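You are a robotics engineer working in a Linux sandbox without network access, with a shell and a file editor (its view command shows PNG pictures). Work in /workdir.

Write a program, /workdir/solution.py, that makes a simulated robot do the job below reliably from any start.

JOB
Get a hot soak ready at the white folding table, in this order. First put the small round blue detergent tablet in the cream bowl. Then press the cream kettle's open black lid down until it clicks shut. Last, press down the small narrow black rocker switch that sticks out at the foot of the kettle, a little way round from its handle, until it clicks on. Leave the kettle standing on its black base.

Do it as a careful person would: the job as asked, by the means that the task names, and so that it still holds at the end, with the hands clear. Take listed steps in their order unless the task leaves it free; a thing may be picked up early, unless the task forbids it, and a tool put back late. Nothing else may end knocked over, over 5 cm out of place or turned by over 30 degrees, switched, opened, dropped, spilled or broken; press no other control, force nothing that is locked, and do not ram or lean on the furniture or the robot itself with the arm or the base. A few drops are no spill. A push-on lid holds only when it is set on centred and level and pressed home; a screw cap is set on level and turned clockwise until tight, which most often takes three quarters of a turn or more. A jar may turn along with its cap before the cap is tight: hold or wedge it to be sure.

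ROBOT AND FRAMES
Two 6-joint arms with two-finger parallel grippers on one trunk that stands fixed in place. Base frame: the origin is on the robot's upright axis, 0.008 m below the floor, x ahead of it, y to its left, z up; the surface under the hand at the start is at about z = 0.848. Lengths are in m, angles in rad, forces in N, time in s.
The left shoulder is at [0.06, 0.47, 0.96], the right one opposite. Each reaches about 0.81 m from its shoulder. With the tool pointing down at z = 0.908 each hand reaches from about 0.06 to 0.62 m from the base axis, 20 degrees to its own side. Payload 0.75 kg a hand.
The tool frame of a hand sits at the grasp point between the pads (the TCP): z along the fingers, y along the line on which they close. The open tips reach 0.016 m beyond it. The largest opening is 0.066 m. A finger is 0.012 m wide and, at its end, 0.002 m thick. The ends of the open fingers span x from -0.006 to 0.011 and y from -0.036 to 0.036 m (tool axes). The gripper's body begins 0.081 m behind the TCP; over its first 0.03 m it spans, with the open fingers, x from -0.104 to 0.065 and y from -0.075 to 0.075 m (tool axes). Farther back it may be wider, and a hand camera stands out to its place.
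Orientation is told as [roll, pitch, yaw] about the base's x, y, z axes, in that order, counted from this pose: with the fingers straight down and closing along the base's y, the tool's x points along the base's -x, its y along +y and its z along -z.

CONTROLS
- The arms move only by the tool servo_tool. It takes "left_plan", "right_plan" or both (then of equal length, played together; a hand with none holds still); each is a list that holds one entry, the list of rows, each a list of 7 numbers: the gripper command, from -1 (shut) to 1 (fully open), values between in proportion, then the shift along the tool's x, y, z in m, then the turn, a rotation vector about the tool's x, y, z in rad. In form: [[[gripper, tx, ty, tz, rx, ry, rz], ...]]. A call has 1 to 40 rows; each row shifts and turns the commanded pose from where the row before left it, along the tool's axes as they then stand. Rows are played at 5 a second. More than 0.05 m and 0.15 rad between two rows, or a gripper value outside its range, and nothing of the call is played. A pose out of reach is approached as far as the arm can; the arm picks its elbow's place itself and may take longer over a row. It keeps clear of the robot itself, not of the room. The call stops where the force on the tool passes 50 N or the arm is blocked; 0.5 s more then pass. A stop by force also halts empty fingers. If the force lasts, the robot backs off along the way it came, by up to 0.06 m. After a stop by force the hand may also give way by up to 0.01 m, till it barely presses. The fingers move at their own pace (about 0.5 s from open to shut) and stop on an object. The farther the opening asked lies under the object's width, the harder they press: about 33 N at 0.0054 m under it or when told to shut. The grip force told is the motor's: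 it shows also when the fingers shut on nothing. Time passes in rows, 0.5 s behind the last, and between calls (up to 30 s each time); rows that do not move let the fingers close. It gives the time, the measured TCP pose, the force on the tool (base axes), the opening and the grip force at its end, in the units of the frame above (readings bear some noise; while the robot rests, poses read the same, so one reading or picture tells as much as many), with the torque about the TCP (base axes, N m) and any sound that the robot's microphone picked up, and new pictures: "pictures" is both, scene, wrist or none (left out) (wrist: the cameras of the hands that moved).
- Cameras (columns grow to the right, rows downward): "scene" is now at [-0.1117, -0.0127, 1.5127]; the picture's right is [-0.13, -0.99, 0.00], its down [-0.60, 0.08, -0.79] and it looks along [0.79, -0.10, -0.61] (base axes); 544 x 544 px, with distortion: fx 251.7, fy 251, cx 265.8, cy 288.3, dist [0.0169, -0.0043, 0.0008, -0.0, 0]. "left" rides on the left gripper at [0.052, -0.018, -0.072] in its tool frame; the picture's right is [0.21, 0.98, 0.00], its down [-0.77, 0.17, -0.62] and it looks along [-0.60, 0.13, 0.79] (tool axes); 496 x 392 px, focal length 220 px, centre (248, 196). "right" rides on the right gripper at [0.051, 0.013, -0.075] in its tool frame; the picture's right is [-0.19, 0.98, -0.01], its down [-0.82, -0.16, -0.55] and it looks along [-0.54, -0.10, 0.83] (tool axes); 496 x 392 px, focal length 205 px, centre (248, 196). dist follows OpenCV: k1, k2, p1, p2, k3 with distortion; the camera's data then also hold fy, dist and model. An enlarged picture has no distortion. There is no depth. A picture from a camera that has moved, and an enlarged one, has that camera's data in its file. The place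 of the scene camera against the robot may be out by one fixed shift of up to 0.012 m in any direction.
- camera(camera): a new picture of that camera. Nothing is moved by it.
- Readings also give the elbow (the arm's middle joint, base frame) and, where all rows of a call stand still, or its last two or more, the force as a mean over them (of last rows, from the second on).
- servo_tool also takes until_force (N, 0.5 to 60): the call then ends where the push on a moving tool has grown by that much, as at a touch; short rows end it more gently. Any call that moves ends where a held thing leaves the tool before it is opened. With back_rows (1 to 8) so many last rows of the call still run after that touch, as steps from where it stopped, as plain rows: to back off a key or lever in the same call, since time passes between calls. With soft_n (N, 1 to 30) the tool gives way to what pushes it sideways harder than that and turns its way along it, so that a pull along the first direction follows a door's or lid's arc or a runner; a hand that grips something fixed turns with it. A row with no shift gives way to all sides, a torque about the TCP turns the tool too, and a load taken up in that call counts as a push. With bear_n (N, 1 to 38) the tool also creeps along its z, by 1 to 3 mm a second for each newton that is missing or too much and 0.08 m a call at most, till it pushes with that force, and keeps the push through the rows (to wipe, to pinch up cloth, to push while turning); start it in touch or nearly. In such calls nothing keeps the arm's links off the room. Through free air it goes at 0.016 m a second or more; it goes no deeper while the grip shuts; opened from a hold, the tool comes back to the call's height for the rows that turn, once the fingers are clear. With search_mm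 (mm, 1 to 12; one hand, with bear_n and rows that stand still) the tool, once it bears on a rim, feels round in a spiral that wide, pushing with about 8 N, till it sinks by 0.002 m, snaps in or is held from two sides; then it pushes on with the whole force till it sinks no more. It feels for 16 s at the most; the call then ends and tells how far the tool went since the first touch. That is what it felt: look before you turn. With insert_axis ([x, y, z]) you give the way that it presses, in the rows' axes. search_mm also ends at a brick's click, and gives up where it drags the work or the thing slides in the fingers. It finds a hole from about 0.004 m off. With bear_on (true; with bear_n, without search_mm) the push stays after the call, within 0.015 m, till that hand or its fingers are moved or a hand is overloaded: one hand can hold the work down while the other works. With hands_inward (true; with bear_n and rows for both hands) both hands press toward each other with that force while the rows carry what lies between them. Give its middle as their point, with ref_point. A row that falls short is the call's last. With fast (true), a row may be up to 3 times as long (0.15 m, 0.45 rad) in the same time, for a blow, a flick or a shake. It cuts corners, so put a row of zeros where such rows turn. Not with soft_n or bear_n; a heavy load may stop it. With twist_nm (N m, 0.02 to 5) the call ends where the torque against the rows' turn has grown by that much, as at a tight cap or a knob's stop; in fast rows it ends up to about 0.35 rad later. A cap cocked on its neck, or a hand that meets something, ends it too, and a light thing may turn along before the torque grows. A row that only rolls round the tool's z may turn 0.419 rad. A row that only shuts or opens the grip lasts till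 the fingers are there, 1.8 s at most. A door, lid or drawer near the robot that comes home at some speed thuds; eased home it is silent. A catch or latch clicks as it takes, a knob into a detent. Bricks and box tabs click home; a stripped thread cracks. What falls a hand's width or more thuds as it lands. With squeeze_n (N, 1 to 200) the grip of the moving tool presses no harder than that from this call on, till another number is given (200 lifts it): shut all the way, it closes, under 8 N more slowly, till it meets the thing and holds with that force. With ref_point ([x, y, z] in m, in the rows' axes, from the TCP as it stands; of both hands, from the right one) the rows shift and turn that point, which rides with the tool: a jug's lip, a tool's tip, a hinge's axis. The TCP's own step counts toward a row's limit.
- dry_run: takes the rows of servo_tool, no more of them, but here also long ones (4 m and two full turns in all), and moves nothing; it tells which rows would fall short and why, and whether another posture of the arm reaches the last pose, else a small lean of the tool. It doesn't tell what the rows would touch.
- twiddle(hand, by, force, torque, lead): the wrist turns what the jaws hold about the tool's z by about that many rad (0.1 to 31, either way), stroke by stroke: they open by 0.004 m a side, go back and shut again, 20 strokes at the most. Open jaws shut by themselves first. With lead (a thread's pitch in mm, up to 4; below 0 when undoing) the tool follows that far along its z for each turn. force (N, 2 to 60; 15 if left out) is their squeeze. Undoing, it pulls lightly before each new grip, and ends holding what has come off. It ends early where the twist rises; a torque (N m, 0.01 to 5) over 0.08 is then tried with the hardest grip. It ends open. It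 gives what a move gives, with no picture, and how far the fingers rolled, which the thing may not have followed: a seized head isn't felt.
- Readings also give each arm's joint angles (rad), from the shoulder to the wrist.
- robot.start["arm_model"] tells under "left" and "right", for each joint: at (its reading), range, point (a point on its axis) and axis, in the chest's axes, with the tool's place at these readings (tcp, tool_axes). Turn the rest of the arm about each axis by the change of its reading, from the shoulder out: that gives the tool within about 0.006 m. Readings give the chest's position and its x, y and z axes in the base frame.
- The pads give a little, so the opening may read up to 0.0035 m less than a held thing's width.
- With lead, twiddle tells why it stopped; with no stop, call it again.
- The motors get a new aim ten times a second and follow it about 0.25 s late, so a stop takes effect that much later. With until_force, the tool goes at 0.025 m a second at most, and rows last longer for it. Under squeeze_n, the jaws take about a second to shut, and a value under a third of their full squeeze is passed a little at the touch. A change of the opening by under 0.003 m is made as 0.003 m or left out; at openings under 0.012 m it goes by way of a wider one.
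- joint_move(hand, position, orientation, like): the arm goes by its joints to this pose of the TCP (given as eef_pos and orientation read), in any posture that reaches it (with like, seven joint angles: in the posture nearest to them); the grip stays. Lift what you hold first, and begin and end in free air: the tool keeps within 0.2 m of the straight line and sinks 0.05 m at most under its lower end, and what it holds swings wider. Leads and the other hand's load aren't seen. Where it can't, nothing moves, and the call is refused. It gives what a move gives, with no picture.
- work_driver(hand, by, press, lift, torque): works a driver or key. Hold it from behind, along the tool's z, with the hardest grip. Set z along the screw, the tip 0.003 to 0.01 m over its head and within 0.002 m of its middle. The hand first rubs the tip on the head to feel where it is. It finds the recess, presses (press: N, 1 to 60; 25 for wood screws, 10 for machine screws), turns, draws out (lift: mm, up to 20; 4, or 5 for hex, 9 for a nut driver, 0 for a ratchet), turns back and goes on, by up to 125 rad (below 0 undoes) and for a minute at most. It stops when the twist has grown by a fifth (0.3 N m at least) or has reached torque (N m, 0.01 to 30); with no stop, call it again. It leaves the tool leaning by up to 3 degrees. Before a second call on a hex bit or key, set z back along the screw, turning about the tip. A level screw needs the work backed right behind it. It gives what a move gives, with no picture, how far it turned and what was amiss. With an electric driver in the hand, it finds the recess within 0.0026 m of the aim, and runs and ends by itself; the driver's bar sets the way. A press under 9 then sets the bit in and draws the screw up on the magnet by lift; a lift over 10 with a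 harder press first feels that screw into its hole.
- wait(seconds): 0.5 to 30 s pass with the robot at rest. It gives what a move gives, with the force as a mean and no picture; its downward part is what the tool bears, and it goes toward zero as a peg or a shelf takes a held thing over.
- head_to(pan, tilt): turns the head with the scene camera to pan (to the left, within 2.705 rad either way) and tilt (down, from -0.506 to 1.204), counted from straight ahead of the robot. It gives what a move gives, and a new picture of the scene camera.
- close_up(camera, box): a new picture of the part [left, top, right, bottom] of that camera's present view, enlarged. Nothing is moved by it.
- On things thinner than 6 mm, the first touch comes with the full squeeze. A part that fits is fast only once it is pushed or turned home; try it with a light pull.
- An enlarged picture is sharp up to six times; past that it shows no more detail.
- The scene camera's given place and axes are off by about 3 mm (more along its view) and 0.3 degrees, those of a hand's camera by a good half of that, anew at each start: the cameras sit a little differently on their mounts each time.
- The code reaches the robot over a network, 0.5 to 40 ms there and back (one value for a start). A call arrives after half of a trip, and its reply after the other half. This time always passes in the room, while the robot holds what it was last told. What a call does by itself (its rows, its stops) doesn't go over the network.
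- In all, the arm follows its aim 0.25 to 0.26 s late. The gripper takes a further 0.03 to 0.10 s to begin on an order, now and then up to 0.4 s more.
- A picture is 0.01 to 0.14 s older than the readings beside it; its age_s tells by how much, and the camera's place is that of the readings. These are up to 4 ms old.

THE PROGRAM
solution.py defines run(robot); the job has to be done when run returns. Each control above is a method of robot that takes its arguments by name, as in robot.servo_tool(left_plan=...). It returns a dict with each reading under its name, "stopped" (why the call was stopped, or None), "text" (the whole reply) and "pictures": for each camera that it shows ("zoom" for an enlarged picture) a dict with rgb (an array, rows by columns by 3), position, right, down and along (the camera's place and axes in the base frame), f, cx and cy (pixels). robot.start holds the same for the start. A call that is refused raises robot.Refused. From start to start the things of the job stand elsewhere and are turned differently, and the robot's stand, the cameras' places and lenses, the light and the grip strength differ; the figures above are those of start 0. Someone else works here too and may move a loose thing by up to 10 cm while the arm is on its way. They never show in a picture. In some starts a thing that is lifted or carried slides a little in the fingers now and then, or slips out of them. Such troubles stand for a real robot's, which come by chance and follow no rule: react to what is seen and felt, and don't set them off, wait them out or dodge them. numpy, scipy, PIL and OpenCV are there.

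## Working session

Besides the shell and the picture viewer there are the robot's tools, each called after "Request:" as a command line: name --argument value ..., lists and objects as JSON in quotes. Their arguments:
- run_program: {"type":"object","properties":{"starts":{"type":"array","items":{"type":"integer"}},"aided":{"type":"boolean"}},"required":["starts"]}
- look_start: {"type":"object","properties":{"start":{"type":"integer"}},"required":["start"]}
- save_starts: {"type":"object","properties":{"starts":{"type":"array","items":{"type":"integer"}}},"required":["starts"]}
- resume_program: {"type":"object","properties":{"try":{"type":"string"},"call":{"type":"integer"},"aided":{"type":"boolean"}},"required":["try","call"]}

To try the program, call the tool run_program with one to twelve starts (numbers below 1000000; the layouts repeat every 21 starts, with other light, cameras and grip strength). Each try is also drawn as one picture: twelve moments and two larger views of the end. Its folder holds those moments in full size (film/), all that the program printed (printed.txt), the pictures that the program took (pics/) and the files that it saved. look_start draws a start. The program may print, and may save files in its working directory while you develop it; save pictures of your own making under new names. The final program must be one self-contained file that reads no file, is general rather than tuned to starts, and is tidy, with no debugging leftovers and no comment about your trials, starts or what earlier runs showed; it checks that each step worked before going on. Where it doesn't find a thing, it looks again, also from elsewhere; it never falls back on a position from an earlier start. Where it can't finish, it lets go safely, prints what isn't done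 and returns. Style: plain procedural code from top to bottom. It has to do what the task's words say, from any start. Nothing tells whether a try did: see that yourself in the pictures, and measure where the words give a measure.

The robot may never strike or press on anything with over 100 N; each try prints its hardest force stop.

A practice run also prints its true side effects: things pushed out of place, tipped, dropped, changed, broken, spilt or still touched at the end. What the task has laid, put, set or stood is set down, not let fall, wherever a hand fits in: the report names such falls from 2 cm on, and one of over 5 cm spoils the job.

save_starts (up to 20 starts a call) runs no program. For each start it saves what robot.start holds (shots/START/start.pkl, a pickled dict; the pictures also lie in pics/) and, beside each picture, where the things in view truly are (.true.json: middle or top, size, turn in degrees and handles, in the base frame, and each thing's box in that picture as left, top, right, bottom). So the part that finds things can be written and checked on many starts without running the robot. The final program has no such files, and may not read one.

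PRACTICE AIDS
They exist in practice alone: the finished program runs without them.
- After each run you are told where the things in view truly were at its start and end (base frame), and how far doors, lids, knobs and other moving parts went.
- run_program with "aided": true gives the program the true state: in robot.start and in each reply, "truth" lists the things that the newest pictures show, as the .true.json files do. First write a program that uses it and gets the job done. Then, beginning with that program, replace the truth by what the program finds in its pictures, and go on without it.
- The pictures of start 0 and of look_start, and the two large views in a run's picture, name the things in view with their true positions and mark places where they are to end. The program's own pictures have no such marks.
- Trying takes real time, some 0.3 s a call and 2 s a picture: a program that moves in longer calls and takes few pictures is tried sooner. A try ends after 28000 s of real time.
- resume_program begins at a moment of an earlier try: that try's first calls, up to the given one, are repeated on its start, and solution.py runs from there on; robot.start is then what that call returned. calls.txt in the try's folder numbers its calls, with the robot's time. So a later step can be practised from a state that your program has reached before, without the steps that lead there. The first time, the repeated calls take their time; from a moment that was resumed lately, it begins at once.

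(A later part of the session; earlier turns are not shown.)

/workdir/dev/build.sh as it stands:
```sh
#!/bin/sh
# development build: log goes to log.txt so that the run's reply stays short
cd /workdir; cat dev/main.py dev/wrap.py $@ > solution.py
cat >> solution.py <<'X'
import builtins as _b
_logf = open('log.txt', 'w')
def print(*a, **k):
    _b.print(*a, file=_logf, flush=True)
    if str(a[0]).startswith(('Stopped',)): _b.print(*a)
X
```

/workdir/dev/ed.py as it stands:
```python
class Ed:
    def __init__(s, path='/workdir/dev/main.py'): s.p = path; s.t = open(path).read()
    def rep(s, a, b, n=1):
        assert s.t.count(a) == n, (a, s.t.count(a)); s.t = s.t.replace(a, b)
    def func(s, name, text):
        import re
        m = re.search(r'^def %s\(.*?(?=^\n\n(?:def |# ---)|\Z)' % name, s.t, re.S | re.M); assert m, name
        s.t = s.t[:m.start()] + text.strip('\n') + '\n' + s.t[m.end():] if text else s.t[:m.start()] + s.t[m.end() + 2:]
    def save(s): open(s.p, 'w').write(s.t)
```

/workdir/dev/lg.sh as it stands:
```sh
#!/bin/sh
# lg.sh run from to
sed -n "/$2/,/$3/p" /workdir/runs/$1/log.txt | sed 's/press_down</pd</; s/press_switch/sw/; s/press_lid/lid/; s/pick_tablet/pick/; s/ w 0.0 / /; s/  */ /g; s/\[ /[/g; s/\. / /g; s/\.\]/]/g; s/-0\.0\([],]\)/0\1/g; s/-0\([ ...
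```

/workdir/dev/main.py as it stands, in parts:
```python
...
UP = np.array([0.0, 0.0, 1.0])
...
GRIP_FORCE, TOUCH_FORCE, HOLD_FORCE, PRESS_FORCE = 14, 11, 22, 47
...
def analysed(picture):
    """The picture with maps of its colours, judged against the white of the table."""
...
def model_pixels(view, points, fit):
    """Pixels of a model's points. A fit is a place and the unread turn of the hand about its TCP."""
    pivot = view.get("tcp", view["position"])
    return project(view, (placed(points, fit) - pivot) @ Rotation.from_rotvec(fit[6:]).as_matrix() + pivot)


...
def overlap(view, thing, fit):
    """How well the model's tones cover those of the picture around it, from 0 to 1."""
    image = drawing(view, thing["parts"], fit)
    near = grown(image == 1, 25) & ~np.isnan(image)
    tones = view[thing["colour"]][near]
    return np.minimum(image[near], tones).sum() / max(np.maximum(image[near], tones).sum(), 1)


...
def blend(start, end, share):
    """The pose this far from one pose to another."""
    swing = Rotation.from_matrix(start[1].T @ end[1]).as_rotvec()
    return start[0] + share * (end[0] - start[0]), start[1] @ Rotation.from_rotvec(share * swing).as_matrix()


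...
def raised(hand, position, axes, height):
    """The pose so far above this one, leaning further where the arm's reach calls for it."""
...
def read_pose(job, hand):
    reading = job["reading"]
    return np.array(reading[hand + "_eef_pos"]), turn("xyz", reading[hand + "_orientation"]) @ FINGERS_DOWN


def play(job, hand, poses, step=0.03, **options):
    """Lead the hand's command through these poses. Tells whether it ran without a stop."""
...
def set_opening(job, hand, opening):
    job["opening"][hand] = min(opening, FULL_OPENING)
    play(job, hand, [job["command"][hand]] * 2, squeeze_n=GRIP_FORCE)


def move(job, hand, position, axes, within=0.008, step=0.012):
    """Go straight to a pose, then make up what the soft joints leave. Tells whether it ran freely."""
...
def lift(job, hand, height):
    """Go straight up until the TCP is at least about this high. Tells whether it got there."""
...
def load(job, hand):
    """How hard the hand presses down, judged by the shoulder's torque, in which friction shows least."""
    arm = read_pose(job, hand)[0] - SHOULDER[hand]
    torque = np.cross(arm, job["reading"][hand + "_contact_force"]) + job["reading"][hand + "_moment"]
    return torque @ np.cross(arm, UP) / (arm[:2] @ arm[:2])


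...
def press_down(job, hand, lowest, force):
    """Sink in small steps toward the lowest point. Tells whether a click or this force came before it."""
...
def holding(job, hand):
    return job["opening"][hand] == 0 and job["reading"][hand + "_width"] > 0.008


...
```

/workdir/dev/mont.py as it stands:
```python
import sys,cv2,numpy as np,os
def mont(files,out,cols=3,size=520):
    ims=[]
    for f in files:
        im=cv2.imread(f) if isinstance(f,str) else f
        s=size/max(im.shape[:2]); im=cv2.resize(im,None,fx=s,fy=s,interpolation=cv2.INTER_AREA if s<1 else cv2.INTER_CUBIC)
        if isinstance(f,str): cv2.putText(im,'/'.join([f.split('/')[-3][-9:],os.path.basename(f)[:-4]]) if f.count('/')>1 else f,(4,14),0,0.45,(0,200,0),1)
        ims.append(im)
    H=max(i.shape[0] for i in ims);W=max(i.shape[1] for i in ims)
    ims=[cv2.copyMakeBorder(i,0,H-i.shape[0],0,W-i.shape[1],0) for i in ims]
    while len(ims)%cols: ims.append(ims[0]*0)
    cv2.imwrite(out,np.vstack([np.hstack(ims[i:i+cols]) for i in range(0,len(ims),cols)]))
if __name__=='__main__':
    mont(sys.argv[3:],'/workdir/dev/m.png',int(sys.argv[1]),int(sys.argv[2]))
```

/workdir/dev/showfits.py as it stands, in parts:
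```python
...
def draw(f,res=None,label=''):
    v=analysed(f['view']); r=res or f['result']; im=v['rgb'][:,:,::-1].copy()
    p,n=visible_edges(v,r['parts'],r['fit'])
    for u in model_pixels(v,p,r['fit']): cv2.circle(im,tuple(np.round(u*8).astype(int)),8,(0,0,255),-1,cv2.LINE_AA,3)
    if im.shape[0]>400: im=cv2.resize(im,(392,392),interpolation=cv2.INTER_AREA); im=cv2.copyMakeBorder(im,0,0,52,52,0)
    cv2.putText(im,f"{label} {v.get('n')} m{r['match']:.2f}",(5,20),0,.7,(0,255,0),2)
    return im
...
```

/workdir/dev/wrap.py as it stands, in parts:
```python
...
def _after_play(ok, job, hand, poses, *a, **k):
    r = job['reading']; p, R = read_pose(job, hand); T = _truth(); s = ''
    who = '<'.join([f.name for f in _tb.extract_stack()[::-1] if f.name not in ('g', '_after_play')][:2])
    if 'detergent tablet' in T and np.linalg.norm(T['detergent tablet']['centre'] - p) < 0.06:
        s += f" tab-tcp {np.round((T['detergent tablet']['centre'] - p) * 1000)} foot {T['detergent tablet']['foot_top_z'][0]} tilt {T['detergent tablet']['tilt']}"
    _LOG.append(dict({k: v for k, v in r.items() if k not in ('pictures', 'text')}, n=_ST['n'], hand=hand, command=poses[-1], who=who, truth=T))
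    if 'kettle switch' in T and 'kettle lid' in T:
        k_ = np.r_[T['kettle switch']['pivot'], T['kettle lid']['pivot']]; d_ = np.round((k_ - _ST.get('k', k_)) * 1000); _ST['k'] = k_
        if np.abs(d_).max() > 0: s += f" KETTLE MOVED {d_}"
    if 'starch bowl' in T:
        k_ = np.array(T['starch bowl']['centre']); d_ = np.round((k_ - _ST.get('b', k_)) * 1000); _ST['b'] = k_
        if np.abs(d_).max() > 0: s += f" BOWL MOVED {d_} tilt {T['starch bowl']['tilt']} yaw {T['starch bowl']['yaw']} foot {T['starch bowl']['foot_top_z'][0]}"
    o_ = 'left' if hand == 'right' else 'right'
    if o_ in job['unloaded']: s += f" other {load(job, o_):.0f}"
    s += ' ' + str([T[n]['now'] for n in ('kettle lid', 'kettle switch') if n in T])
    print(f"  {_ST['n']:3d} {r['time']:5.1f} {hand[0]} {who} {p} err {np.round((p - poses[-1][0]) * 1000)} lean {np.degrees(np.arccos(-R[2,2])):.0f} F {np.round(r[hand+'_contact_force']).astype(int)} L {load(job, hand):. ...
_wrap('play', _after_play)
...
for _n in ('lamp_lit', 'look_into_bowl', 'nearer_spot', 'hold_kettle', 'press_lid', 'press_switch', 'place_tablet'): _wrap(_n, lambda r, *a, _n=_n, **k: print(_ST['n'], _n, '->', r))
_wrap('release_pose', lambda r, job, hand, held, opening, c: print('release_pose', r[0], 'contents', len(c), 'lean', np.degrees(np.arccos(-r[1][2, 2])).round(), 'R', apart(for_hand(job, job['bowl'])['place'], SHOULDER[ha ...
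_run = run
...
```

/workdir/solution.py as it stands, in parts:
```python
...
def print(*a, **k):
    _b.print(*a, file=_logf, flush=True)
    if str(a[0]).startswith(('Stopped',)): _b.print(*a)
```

View /workdir/dev/m.png

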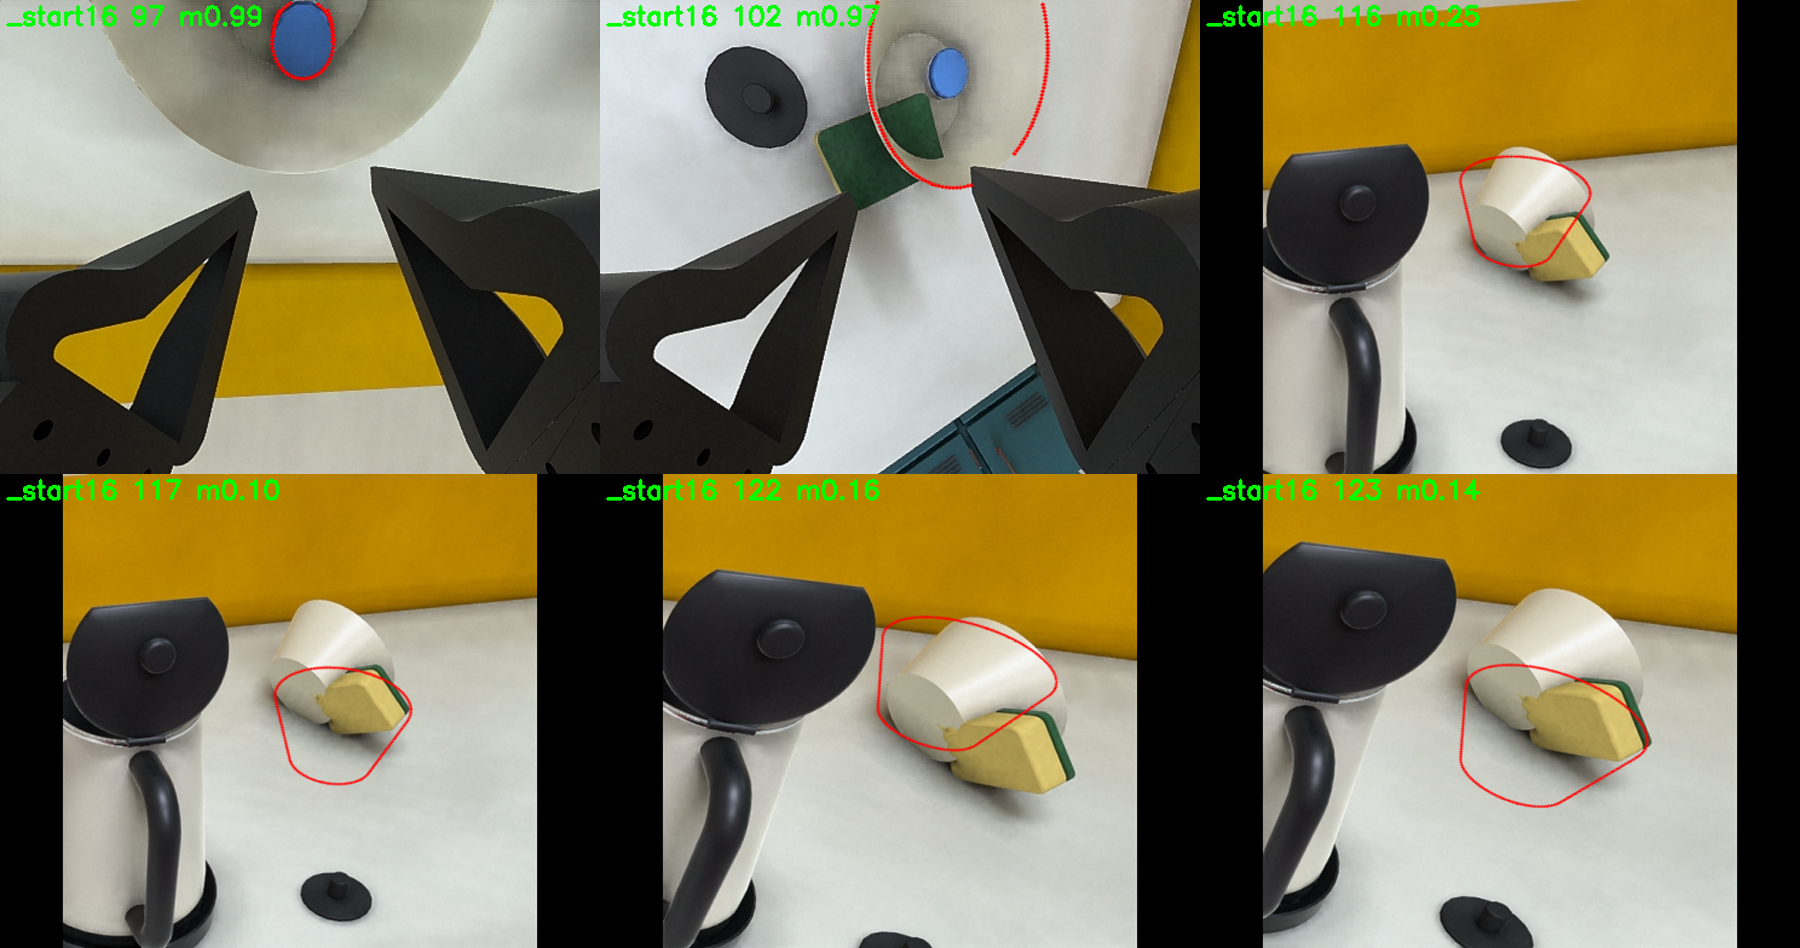

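```bash
cd /workdir && python3 - <<'E'
import sys; sys.path.insert(0,'dev')
from ed import Ed
e=Ed()
e.rep('''def rest(job, hand):''','''def creep(job, hand, position):
    """Go level to a point in steps so short that the soft arm keeps its height."""
    for _ in range(60):
        missing = position - read_pose(job, hand)[0]
        distance = np.linalg.norm(missing[:2])
        command, axes = job["command"][hand]
        step = np.r_[missing[:2] * 0.005 / max(distance, 0.005), 0.7 * missing[2]]
        if distance < 0.004 or not play(job, hand, [(command + step, axes)]):
            break


def rest(job, hand):''')
e.func('set_down','''
def set_down(job, hand, position, opening):
    """Lower what the hand holds until it rests, with the TCP at about this point, and let go of it."""
    press_down(job, hand, position - 0.015 * UP, TOUCH_FORCE)
    pressing = job["command"][hand]
    play(job, hand, [blend(pressing, job["unloaded"].pop(hand, pressing), 0.6)])
    set_opening(job, hand, opening)
''')
e.rep('''            move(job, hand, *raised(hand, bowl["place"][:3] + offset, axes, 0.7 * height), within=0.015)
            set_down(job, hand, bowl["place"][:3] + offset, axes, opening)
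''','''            position = bowl["place"][:3] + offset
            move(job, hand, *raised(hand, position, axes, 0.7 * height), within=0.015)
            move(job, hand, *raised(hand, position, axes, 0.03), within=0.005)
            set_down(job, hand, position, opening)
''')
e.rep('''        lift(job, hand, rim[2] + 0.035)
        set_down(job, hand, rim + way, axes, 0.045)
        job["bowl"] = dict(job["bowl"], place=job["bowl"]["place"] + np.r_[way, 0, 0, 0])
''','''        start = read_pose(job, hand)[0]
        creep(job, hand, start + way + 0.006 * UP)
        if holding(job, hand):
            set_down(job, hand, start + way, opening)
            job["bowl"] = dict(job["bowl"], place=job["bowl"]["place"] + np.r_[way, 0, 0, 0])
        set_opening(job, hand, opening)
''')
e.rep('''    job["opening"][hand] = 0.045
''','''    opening = job["opening"][hand] = 0.045
''')
e.rep('''"""Take the bowl by its near rim and stand it on this spot."""''','''"""Take the bowl by its near rim and slide it over the table to this spot."""''')
e.t=e.t.replace('carry_bowl','slide_bowl')
e.rep('''        set_down(job, hand, position, axes, job["reading"][hand + "_width"] + 0.02)
''','''        move(job, hand, *raised(hand, position, axes, 0.03))
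        set_down(job, hand, position, job["reading"][hand + "_width"] + 0.02)
''')
e.save()
E
sed -i 's/np.arccos(-r\[1\]\[2, 2\])/np.arccos(min(1,-r[1][2, 2]))/; s/np.arccos(-R\[2,2\])/np.arccos(min(1,-R[2,2]))/' dev/wrap.py; sh dev/build.sh
```

```text
(no output)
```

Request:
run_program --starts '[16,14,17,18,19,20,27]' --aided true

```text
start 16: the program ran to its end; ended at 226 s after 250 calls; force stops 1, the hardest at 50 N; side effects: none; picture: runs/014_start16/film.png
truly, at the start (base frame, m): detergent tablet middle [0.605, -0.516, 0.851], turned -4.0 degrees; kettle lid middle [0.528, -0.188, 1.117], turned to 81.8 degrees (shut 0.0, open 82.0); kettle switch middle [0.522, -0.091, 0.881], turned to 0.0 degrees (shut 0.0, open 14.0); flat basin stopper middle [0.555, -0.387, 0.856], turned 92.0 degrees; kettle middle [0.55, -0.187, 0.958], turned -178.0 degrees
truly, at the end (base frame, m): kettle lid middle [0.58, -0.19, 1.059], turned to -0.0 degrees (shut 0.0, open 82.0); kettle switch middle [0.527, -0.094, 0.871], turned to 14.0 degrees (shut 0.0, open 14.0); flat basin stopper middle [0.555, -0.387, 0.856], turned 92.0 degrees
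truly, parts that move: kettle lid turns from 0 (shut) to 82 (open) degrees: 81.8 at the start, -0 to 81.8 on the way, -0 at the end; kettle switch turns from 0 (shut) to 14 (open) degrees: 0 at the start, 0 to 14 on the way, 14 at the end

start 14: the program ran to its end; ended at 86 s after 90 calls; force stops 0; side effects: none; picture: runs/014_start14/film.png
truly, at the start (base frame, m): detergent tablet middle [0.328, -0.242, 0.851], turned -165.0 degrees; starch bowl top [0.499, -0.082, 0.847], turned 58.0 degrees; kettle lid middle [0.534, 0.115, 1.12], turned to 81.8 degrees (shut 0.0, open 82.0); kettle switch middle [0.543, 0.213, 0.881], turned to 0.0 degrees (shut 0.0, open 14.0)
truly, at the end (base frame, m): detergent tablet middle [0.5, -0.084, 0.855], turned -167.0 degrees; kettle lid middle [0.585, 0.109, 1.062], turned to -0.0 degrees (shut 0.0, open 82.0); kettle switch middle [0.544, 0.212, 0.872], turned to 14.0 degrees (shut 0.0, open 14.0)
truly, parts that move: kettle lid turns from 0 (shut) to 82 (open) degrees: 81.8 at the start, -0 to 81.8 on the way, -0 at the end; kettle switch turns from 0 (shut) to 14 (open) degrees: 0 at the start, 0 to 14 on the way, 14 at the end

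start 17: the program ran to its end; ended at 126 s after 129 calls; force stops 0; side effects: none; picture: runs/014_start17/film.png
truly, at the start (base frame, m): detergent tablet middle [0.34, -0.423, 0.85], turned 16.0 degrees; kettle lid middle [0.508, 0.009, 1.103], turned to 81.8 degrees (shut 0.0, open 82.0); kettle switch middle [0.504, 0.102, 0.877], turned to -0.0 degrees (shut 0.0, open 14.0); flat basin stopper middle [0.355, -0.28, 0.854], turned 91.0 degrees
truly, at the end (base frame, m): detergent tablet middle [0.606, -0.275, 0.853], turned 27.0 degrees; kettle lid middle [0.556, 0.009, 1.047], turned to -0.0 degrees (shut 0.0, open 82.0); kettle switch middle [0.505, 0.101, 0.868], turned to 14.0 degrees (shut 0.0, open 14.0); flat basin stopper middle [0.355, -0.28, 0.854], turned 91.0 degrees
truly, parts that move: kettle lid turns from 0 (shut) to 82 (open) degrees: 81.8 at the start, -0 to 81.8 on the way, -0 at the end; kettle switch turns from 0 (shut) to 14 (open) degrees: -0 at the start, -0 to 14 on the way, 14 at the end

start 18: the program ran to its end; ended at 117 s after 116 calls; force stops 0; side effects: none; picture: runs/014_start18/film.png
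truly, at the start (base frame, m): detergent tablet middle [0.389, -0.484, 0.857], turned -137.0 degrees; starch bowl top [0.516, -0.35, 0.852], turned -7.0 degrees; kettle lid middle [0.508, 0.006, 1.126], turned to 81.8 degrees (shut 0.0, open 82.0); kettle switch middle [0.502, 0.105, 0.887], turned to 0.0 degrees (shut 0.0, open 14.0); flat basin stopper middle [0.365, -0.384, 0.861], turned 92.0 degrees; starch bowl middle [0.516, -0.35, 0.886], turned -7.0 degrees
truly, at the end (base frame, m): detergent tablet middle [0.518, -0.352, 0.861], turned -119.0 degrees; starch bowl top [0.516, -0.35, 0.852], turned -7.0 degrees; kettle lid middle [0.559, 0.008, 1.067], turned to -0.0 degrees (shut 0.0, open 82.0); kettle switch middle [0.503, 0.104, 0.877], turned to 14.0 degrees (shut 0.0, open 14.0); flat basin stopper middle [0.365, -0.384, 0.861], turned 92.0 degrees; starch bowl middle [0.516, -0.35, 0.886], turned -7.0 degrees
truly, parts that move: kettle lid turns from 0 (shut) to 82 (open) degrees: 81.8 at the start, -0 to 81.8 on the way, -0 at the end; kettle switch turns from 0 (shut) to 14 (open) degrees: 0 at the start, 0 to 14 on the way, 14 at the end

start 19: the program ran to its end; ended at 143 s after 147 calls; force stops 0; side effects: none; picture: runs/014_start19/film.png
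truly, at the start (base frame, m): detergent tablet middle [0.413, -0.258, 0.859], turned -76.0 degrees; kettle lid middle [0.48, 0.008, 1.142], turned to 81.7 degrees (shut 0.0, open 82.0); kettle switch middle [0.476, 0.112, 0.891], turned to 0.0 degrees (shut 0.0, open 14.0); flat basin stopper middle [0.404, -0.192, 0.863], turned 91.0 degrees
truly, at the end (base frame, m): detergent tablet middle [0.626, -0.264, 0.863], turned -144.0 degrees; kettle lid middle [0.534, 0.008, 1.081], turned to -0.0 degrees (shut 0.0, open 82.0); kettle switch middle [0.478, 0.111, 0.88], turned to 14.0 degrees (shut 0.0, open 14.0); flat basin stopper middle [0.404, -0.192, 0.863], turned 91.0 degrees
truly, parts that move: kettle lid turns from 0 (shut) to 82 (open) degrees: 81.7 at the start, -0 to 81.7 on the way, -0 at the end; kettle switch turns from 0 (shut) to 14 (open) degrees: 0 at the start, 0 to 14 on the way, 14 at the end

start 20: the program ran to its end; ended at 136 s after 140 calls; force stops 0; side effects: none; picture: runs/014_start20/film.png
truly, at the start (base frame, m): detergent tablet middle [0.367, -0.362, 0.858], turned 177.0 degrees; kettle lid middle [0.501, -0.013, 1.106], turned to 81.8 degrees (shut 0.0, open 82.0); kettle switch middle [0.506, 0.078, 0.885], turned to -0.0 degrees (shut 0.0, open 14.0); starch bowl middle [0.568, -0.256, 0.887], turned 139.0 degrees
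truly, at the end (base frame, m): detergent tablet middle [0.569, -0.257, 0.862], turned -179.0 degrees; kettle lid middle [0.547, -0.018, 1.052], turned to -0.0 degrees (shut 0.0, open 82.0); kettle switch middle [0.507, 0.077, 0.876], turned to 14.0 degrees (shut 0.0, open 14.0); starch bowl middle [0.568, -0.256, 0.887], turned 139.0 degrees
truly, parts that move: kettle lid turns from 0 (shut) to 82 (open) degrees: 81.8 at the start, -0 to 81.8 on the way, -0 at the end; kettle switch turns from 0 (shut) to 14 (open) degrees: -0 at the start, -0 to 14 on the way, 14 at the end

start 27: the program ran to its end; ended at 101 s after 135 calls; force stops 0; side effects: starch bowl was pushed out of place; picture: runs/014_start27/film.png
truly, at the start (base frame, m): detergent tablet middle [0.428, -0.336, 0.85], turned -40.0 degrees; kettle lid middle [0.5, 0.078, 1.119], turned to 81.8 degrees (shut 0.0, open 82.0); kettle switch middle [0.49, 0.176, 0.88], turned to 0.0 degrees (shut 0.0, open 14.0)
truly, at the end (base frame, m): detergent tablet middle [0.429, -0.318, 0.857], turned -11.0 degrees; kettle lid middle [0.5, 0.078, 1.119], turned to 81.8 degrees (shut 0.0, open 82.0); kettle switch middle [0.49, 0.176, 0.88], turned to 0.0 degrees (shut 0.0, open 14.0)
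truly, parts that move: kettle lid turns from 0 (shut) to 82 (open) degrees: 81.8 at the start, 81.8 to 81.8 on the way, 81.8 at the end; kettle switch turns from 0 (shut) to 14 (open) degrees: 0 at the start, 0 to 0 on the way, 0 at the end
Stopped: the tablet could not be brought into the bowl. Not done: put the tablet in the bowl; shut the kettle's lid; switch the kettle on
```

```bash
cd /workdir && cat > dev/l2.sh <<'E'
#!/bin/sh
sh /workdir/dev/lg.sh "$1" "$2" "$3" | sed 's/ \[81.*, 0.0\]//; s/turn \[[^]]*\]//; s/ size.*//; s/ F \[[^]]*\]//; s/place_tablet/place/; s/slide_bowl/slide/'
E
sh dev/l2.sh 014_start27 nearer cpu | awk '!/creep|pd</ || NR%4==0' | grep -v find_kettle | cut -c1-170 | head -90
```

```text
8 nearer_spot -> [0.61 -0.2179 0.84 ]
 9 6.4 r travel<slide [0.6632 -0.1957 0.9846] err [0 -2 -3] lean 33 L -5 w 0.045
10 sight cream: [0.7489 -0.1606 0.8373 0.0003 0.9969 0.9998]  match 0.93 ERR [6 -2 -4]
12 find_bowl cream: [0.7475 -0.155 0.84 0 0.9986 1 ]  match 0.84 ERR [4 4 -1]
 13 8.2 r move<slide [0.6649 -0.1956 0.9497] err [0 1 2] lean 33 L 5 w 0.045
 14 9.8 r move<slide [0.6885 -0.1881 0.8978] err [-2 0 -3] lean 33 L -4 w 0.045
 15 12.8 r set_opening<slide [0.6891 -0.188 0.8982] err [-1 1 -3] lean 33 L -2 w 0.0032 BOWL MOVED [8 -7 13] tilt 15 yaw 46.0 foot 0.832
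 16 13.5 r creep<slide [0.6864 -0.189 0.8939] err [1 2 -12] lean 32 L 8 w 0.0034 BOWL MOVED [-2 -1 -1] tilt 17 yaw 46.0 foot 0.828
 20 16.4 r creep<slide [0.6655 -0.1982 0.9001] err [-2 1 -32] lean 30 L 2 w 0.0032 BOWL MOVED [-4 -2 3] tilt 13 yaw 45.0 foot 0.835
 24 19.2 r creep<slide [0.6487 -0.2071 0.9057] err [-1 0 -29] lean 30 L 0 w 0.0032 BOWL MOVED [-5 -2 0] tilt 13 yaw 45.0 foot 0.841
 28 22.1 r creep<slide [0.6305 -0.216 0.9045] err [-1 0 -27] lean 30 L -1 w 0.0032 BOWL MOVED [-5 -2 -1] tilt 13 yaw 45.0 foot 0.839
 32 24.9 r creep<slide [0.6121 -0.2242 0.9044] err [-1 0 -26] lean 30 L -1 w 0.0032 BOWL MOVED [-5 -2 -1] tilt 13 yaw 45.0 foot 0.839
 36 27.8 r creep<slide [0.5942 -0.2322 0.9039] err [0 0 -24] lean 30 L -2 w 0.0032 BOWL MOVED [-4 -2 -1] tilt 13 yaw 45.0 foot 0.839
 40 30.6 r creep<slide [0.5757 -0.2403 0.9047] err [-1 0 -22] lean 31 L -2 w 0.0032 BOWL MOVED [-5 -2 1] tilt 13 yaw 45.0 foot 0.839
 44 33.5 r creep<slide [0.5578 -0.2481 0.9041] err [0 0 -21] lean 31 L -2 w 0.0032 BOWL MOVED [-3 -2 -1] tilt 13 yaw 44.0 foot 0.839
 46 35.3 r set_opening<slide [0.5526 -0.2503 0.9057] err [-1 0 -20] lean 31 L -4 w 0.0449 BOWL MOVED [-2 2 -18] tilt 0 yaw 42.0 foot 0.841
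 47 36.8 r move<slide [0.5301 -0.2601 0.9505] err [1 2 -17] lean 32 L -3 w 0.0449
 48 37.5 r lift<rest [0.5272 -0.261 0.9603] err [-2 1 -22] lean 31 L -8 w 0.0449
 49 40.7 r travel<rest [0.3035 -0.4694 1.152 ] err [4 1 -8] lean 1 L -8 w 0.0449
53 find_bowl cream: [0.6188 -0.2252 0.84 0 1.0007 0.9978]  match 0.97 
56 find_tablet blue: [0.4348 -0.3357 0.84 -0.0407 0.8931 0.9788]  match 1.00 ERR [7 0 -1]
 57 44.4 r travel<pick [0.4347 -0.3381 0.9787] err [-2 -3 1] lean 1 L -2 w 0.0548
58 sight_tablet blue: [0.4279 -0.3459 0.847 -0.0195 0.8931 1 ]  match 1.00 ERR [0 -10 6]
 59 46.2 r move<pick [0.4333 -0.3413 0.9236] err [1 1 5] lean 0 L 5 w 0.0548
 60 46.9 r move<pick [0.4314 -0.3435 0.9183] err [1 1 4] lean 0 L 5 w 0.0548
61 sight_tablet blue: [0.4298 -0.3438 0.844 0.059 0.8838 1 ]  match 0.97 ERR [2 -8 3]
 62 48.1 r move<pick [0.4322 -0.3441 0.8906] err [1 0 6] lean 0 L 5 w 0.0548 tab-tcp [-4 8 -41] foot 0.841 tilt 0
63 sight_tablet blue: [0.4308 -0.3422 0.8427 -0.0014 0.8878 1 ]  match 0.97 ERR [3 -6 2]
 64 49.3 r move<pick [0.4343 -0.343 0.8629] err [2 -1 5] lean 0 L 6 w 0.0548 tab-tcp [-6 7 -13] foot 0.841 tilt 0
65 sight_tablet blue: [0.4308 -0.3401 0.8414 -0.0131 0.8895 1 ]  match 0.99 ERR [3 -4 0]
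 66 51.3 r set_opening<pick [0.4343 -0.3426 0.8612] err [2 -1 3] lean 0 L 5 w 0.0312 tab-tcp [-4 1 -11] foot 0.841 tilt 0
release_pose [0.0104 0.0107 0.0263] contents 0 lean 9.0 R 0.603 gap 0.0146
 67 54.2 r lift<place [0.4308 -0.3421 0.9489] err [-1 0 -22] lean 2 L 1 STOPPED:stopped in row 8 (right hand): the held thing left the tool; the commanded pose i
 68 55.1 r lift<place [0.4291 -0.3427 0.9608] err [-2 -1 -13] lean 3 L -8
68 place -> False
 69 57.7 r travel<rest [0.302 -0.4708 1.1531] err [2 -1 -7] lean 1 L -7
73 find_bowl cream: [0.6157 -0.2242 0.8427 0 0.997 0.9977]  match 0.98 
75 find_tablet blue: [0.4324 -0.3139 0.8427 2.8869 0.9097 0.9927]  match 0.94 ON EDGE ERR [3 4 8]
77 find_tablet blue: [0.4323 -0.3139 0.8427 2.8861 0.909 0.9931]  match 0.96 ON EDGE ERR [3 4 8]
 78 62.3 r travel<pick [0.4294 -0.3254 0.9882] err [-4 -3 2] lean 0 L -3 w 0.0548
79 sight_tablet: None last match 0.00
 80 64.9 r travel<rest [0.3035 -0.4686 1.1549] err [4 1 -5] lean 1 L -8 w 0.0548
84 find_bowl cream: [0.6158 -0.2242 0.8427 0 0.997 0.9974]  match 0.98 
86 find_tablet blue: [0.4321 -0.3137 0.8427 2.8884 0.904 0.992 ]  match 0.96 ON EDGE ERR [3 4 8]
88 find_tablet blue: [0.4322 -0.3138 0.8427 2.8834 0.9141 0.9934]  match 0.98 ON EDGE ERR [3 4 8]
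 89 69.5 r travel<pick [0.4296 -0.3245 0.9896] err [-3 -2 3] lean 0 L -2 w 0.0548
90 sight_tablet: None last match 0.00
 91 72.1 r travel<rest [0.3041 -0.4704 1.1535] err [4 0 -6] lean 1 L -9 w 0.0548
95 find_bowl cream: [0.6157 -0.2243 0.8427 0 0.9962 0.999 ]  match 0.97 
97 find_tablet blue: [0.4322 -0.3138 0.8427 2.8891 0.9051 0.9931]  match 1.00 ON EDGE ERR [3 4 8]
99 find_tablet blue: [0.4321 -0.3137 0.8427 2.8948 0.8975 0.9913]  match 0.96 ON EDGE ERR [3 4 8]
 100 76.8 r travel<pick [0.4291 -0.3239 0.9886] err [-4 -2 2] lean 0 L -3 w 0.0548
101 sight_tablet: None last match 0.00
 102 79.5 r travel<rest [0.3035 -0.4706 1.154 ] err [4 -1 -6] lean 1 L -7 w 0.0548
106 find_bowl cream: [0.6159 -0.2243 0.8427 0 0.9961 0.9973]  match 0.95 
108 find_tablet blue: [0.4322 -0.3138 0.8427 2.8892 0.9036 0.9921]  match 0.98 ON EDGE ERR [3 4 8]
110 find_tablet blue: [0.4322 -0.3138 0.8427 2.8889 0.9038 0.9923]  match 0.98 ON EDGE ERR [3 4 8]
 111 84.1 r travel<pick [0.4287 -0.3243 0.9884] err [-4 -2 2] lean 0 L -2 w 0.0548
112 sight_tablet: None last match 0.00
 113 86.7 r travel<rest [0.302 -0.4709 1.1547] err [2 -1 -5] lean 1 L -7 w 0.0548
117 find_bowl cream: [0.6158 -0.2242 0.8427 0 0.9966 0.9979]  match 0.94 
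119 find_tablet blue: [0.4324 -0.3139 0.8427 2.8871 0.9092 0.9927]  match 0.94 ON EDGE ERR [3 4 8]
121 find_tablet blue: [0.4322 -0.3138 0.8427 2.8893 0.9025 0.9923]  match 0.98 ON EDGE ERR [3 4 8]
 122 91.4 r travel<pick [0.4289 -0.3262 0.9884] err [-4 -4 2] lean 0 L -3 w 0.0548
123 sight_tablet: None last match 0.00
 124 94.0 r travel<rest [0.3028 -0.47 1.1531] err [3 0 -7] lean 1 L -8 w 0.0548
128 find_bowl cream: [0.6158 -0.2243 0.8427 0 0.9962 0.9987]  match 0.98 
130 find_tablet blue: [0.4323 -0.3139 0.8427 2.889 0.9066 0.9926]  match 1.00 ON EDGE ERR [3 4 8]
132 find_tablet blue: [0.4322 -0.3138 0.8427 2.8891 0.9047 0.9919]  match 0.98 ON EDGE ERR [3 4 8]
 133 98.8 r travel<pick [0.43 -0.3242 0.9895] err [-3 -2 3] lean 0 L -2 w 0.0548
134 sight_tablet: None last match 0.00
 135 101.4 r travel<rest [0.3033 -0.471 1.1548] err [3 -1 -5] lean 1 L -7 w 0.0548
Stopped: the tablet could not be brought into the bowl Not done: put the tablet in the bowl; shut the kettle's lid; switch the kettle on
cpu 17.2
```

```bash
cd /workdir && python3 - <<'E'
import sys,pickle,glob; sys.path.insert(0,'/workdir/dev')
from main import *
from showfits import draw
from mont import mont
np.set_printoptions(precision=3,suppress=True,linewidth=200)
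F=pickle.load(open('/workdir/runs/014_start27/fits.pkl','rb')); ims=[]
for n in (77,79):
    fs=[f for f in F if f['view']['n']==n]; v=analysed(fs[0]['view'])
    for f in fs: r=f['result']; print(n,r['place'],round(r['match'],2),round(overlap(v,r,r['fit']),2))
    f=max(fs,key=lambda f:overlap(v,f['result'],f['result']['fit'])); ims.append(draw(f))
    c=np.round(model_pixels(v,np.array([0,0,.016]),f['result']['fit'])).astype(int); s=np.s_[max(c[1]-49,0):c[1]+49,c[0]-62:c[0]+62]
    im=cv2.resize(v['rgb'][s][:,:,::-1].copy(),(496,392)); ims.append(im); ims.append(cv2.resize(cv2.applyColorMap((v['blue'][s]*255).astype(np.uint8),cv2.COLORMAP_VIRIDIS),(496,392)))
    print(f['truth'].get('detergent tablet'))
mont(ims,'/workdir/dev/m.png',3,500)
E
```

```text
77 [ 0.429 -0.321  0.843  0.011  1.067  1.003] 0.26 0.28
77 [ 0.433 -0.324  0.843 -0.006  0.989  1.   ] 0.17 0.12
77 [ 0.434 -0.305  0.843 -0.181  0.94   0.996] 0.64 0.66
77 [ 0.435 -0.3    0.843 -0.035  1.149  1.011] 0.44 0.64
77 [ 0.439 -0.299  0.843  1.081  0.99   0.999] 0.17 0.12
77 [ 0.433 -0.323  0.843  1.527  1.006  1.   ] 0.22 0.17
77 [ 0.44  -0.324  0.843  2.174  1.029  1.005] 0.26 0.3
77 [ 0.432 -0.314  0.843  2.886  0.909  0.993] 0.96 0.9
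{'name': 'detergent tablet', 'centre': [0.429, -0.318, 0.857], 'size': [0.032, 0.031, 0.017], 'yaw': -11.0, 'tilt': 90, 'foot_top_z': [0.835, 0.879]}
79 [ 0.425 -0.764  0.843  0.     0.909  1.   ] 0.0 0.51
79 [ 0.425 -0.764  0.843  0.     0.909  1.   ] 0.0 0.01
79 [ 0.425 -0.764  0.843  0.     0.909  1.   ] 0.0 0.0
79 [ 0.425 -0.764  0.843  0.524  0.909  1.   ] 0.0 0.0
79 [ 0.425 -0.764  0.843  1.047  0.909  1.   ] 0.0 0.0
79 [ 0.425 -0.764  0.843  1.571  0.909  1.   ] 0.0 0.02
79 [ 0.425 -0.764  0.843  2.094  0.909  1.   ] 0.0 0.35
79 [ 0.425 -0.764  0.843  2.618  0.909  1.   ] 0.0 0.46
79 [ 0.425 -0.764  0.843  3.142  0.909  1.   ] 0.0 0.45
79 [ 0.425 -0.764  0.843  3.665  0.909  1.   ] 0.0 0.46
79 [ 0.425 -0.764  0.843  4.189  0.909  1.   ] 0.0 0.45
79 [ 0.425 -0.764  0.843  4.712  0.909  1.   ] 0.0 0.4
79 [ 0.425 -0.764  0.843  5.236  0.909  1.   ] 0.0 0.25
79 [ 0.425 -0.764  0.843  5.76   0.909  1.   ] 0.0 0.07Traceback (most recent call last):
  File "<stdin>", line 12, in <module>
cv2.error: OpenCV(4.12.0) /io/opencv/modules/imgproc/src/resize.cpp:4208: error: (-215:Assertion failed) !ssize.empty() in function 'resize'
```

View /workdir/dev/m.png

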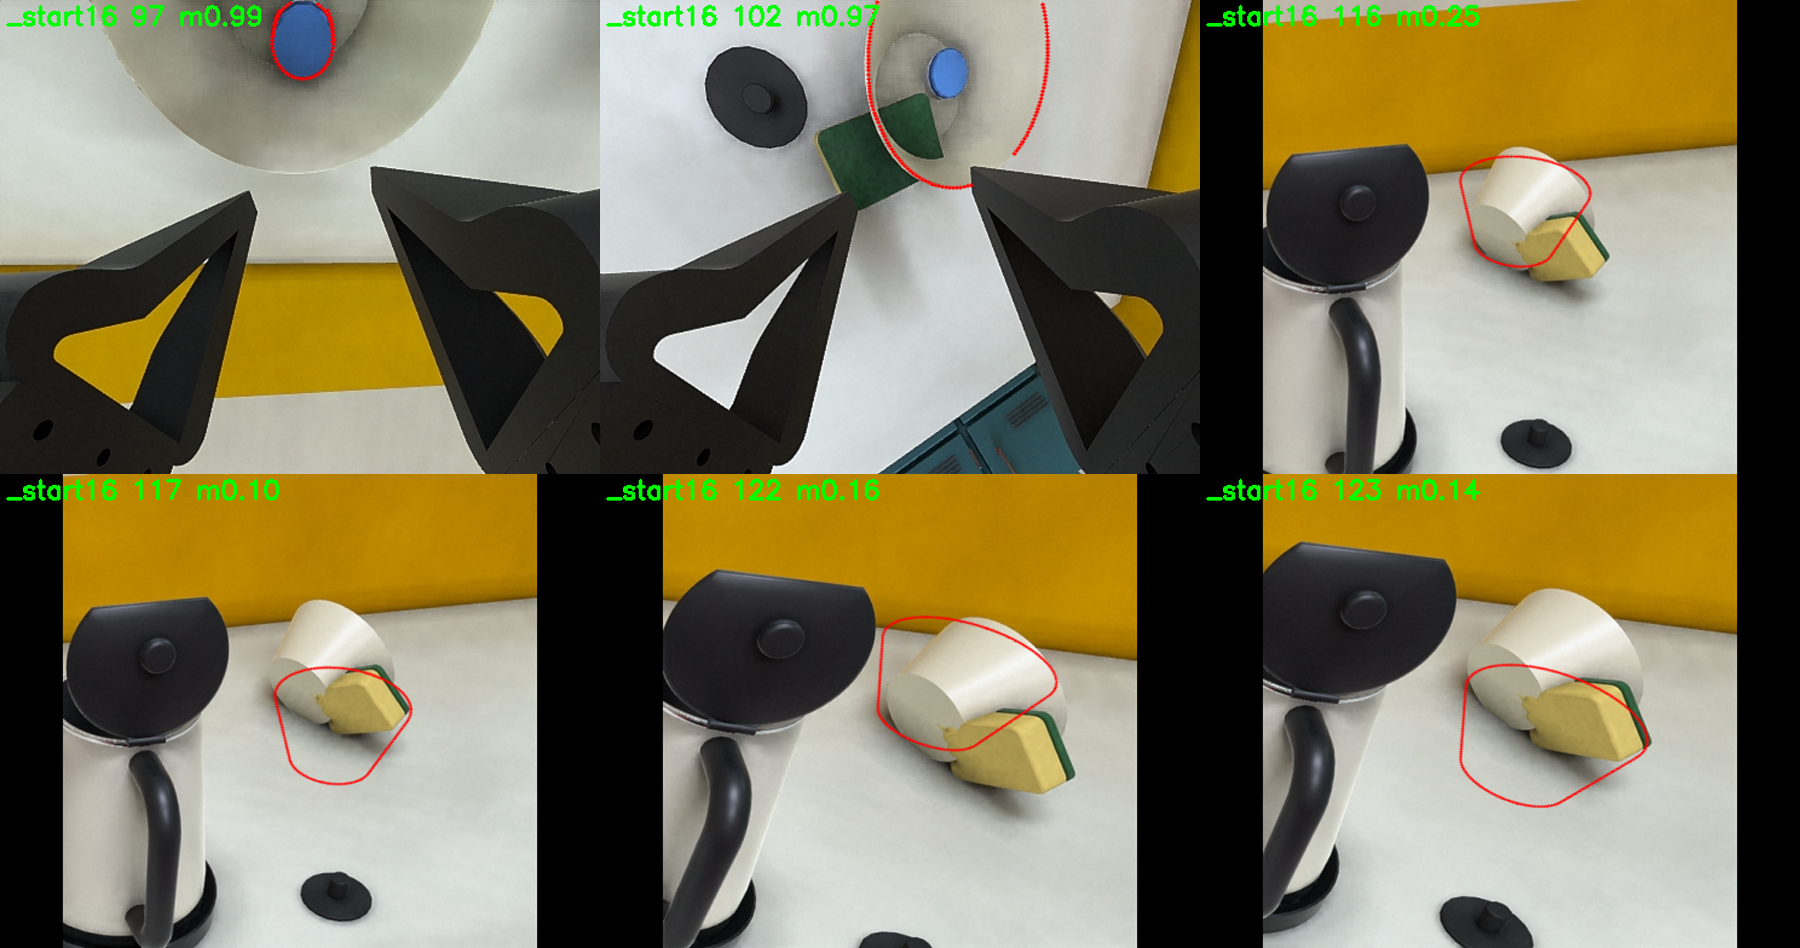

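```bash
cd /workdir && python3 - <<'E'
import sys,pickle,glob; sys.path.insert(0,'/workdir/dev')
from main import *
from showfits import draw
from mont import mont
F=pickle.load(open('/workdir/runs/014_start27/fits.pkl','rb')); ims=[]
for n in (77,79):
    fs=[f for f in F if f['view']['n']==n]; v=analysed(fs[0]['view'])
    f=max(fs,key=lambda f:overlap(v,f['result'],f['result']['fit'])); ims.append(draw(f))
ims.append(cv2.applyColorMap((v['blue']*255).astype(np.uint8),cv2.COLORMAP_VIRIDIS))
mont(ims,'/workdir/dev/m.png',3,500)
E
```

```text
(no output)
```

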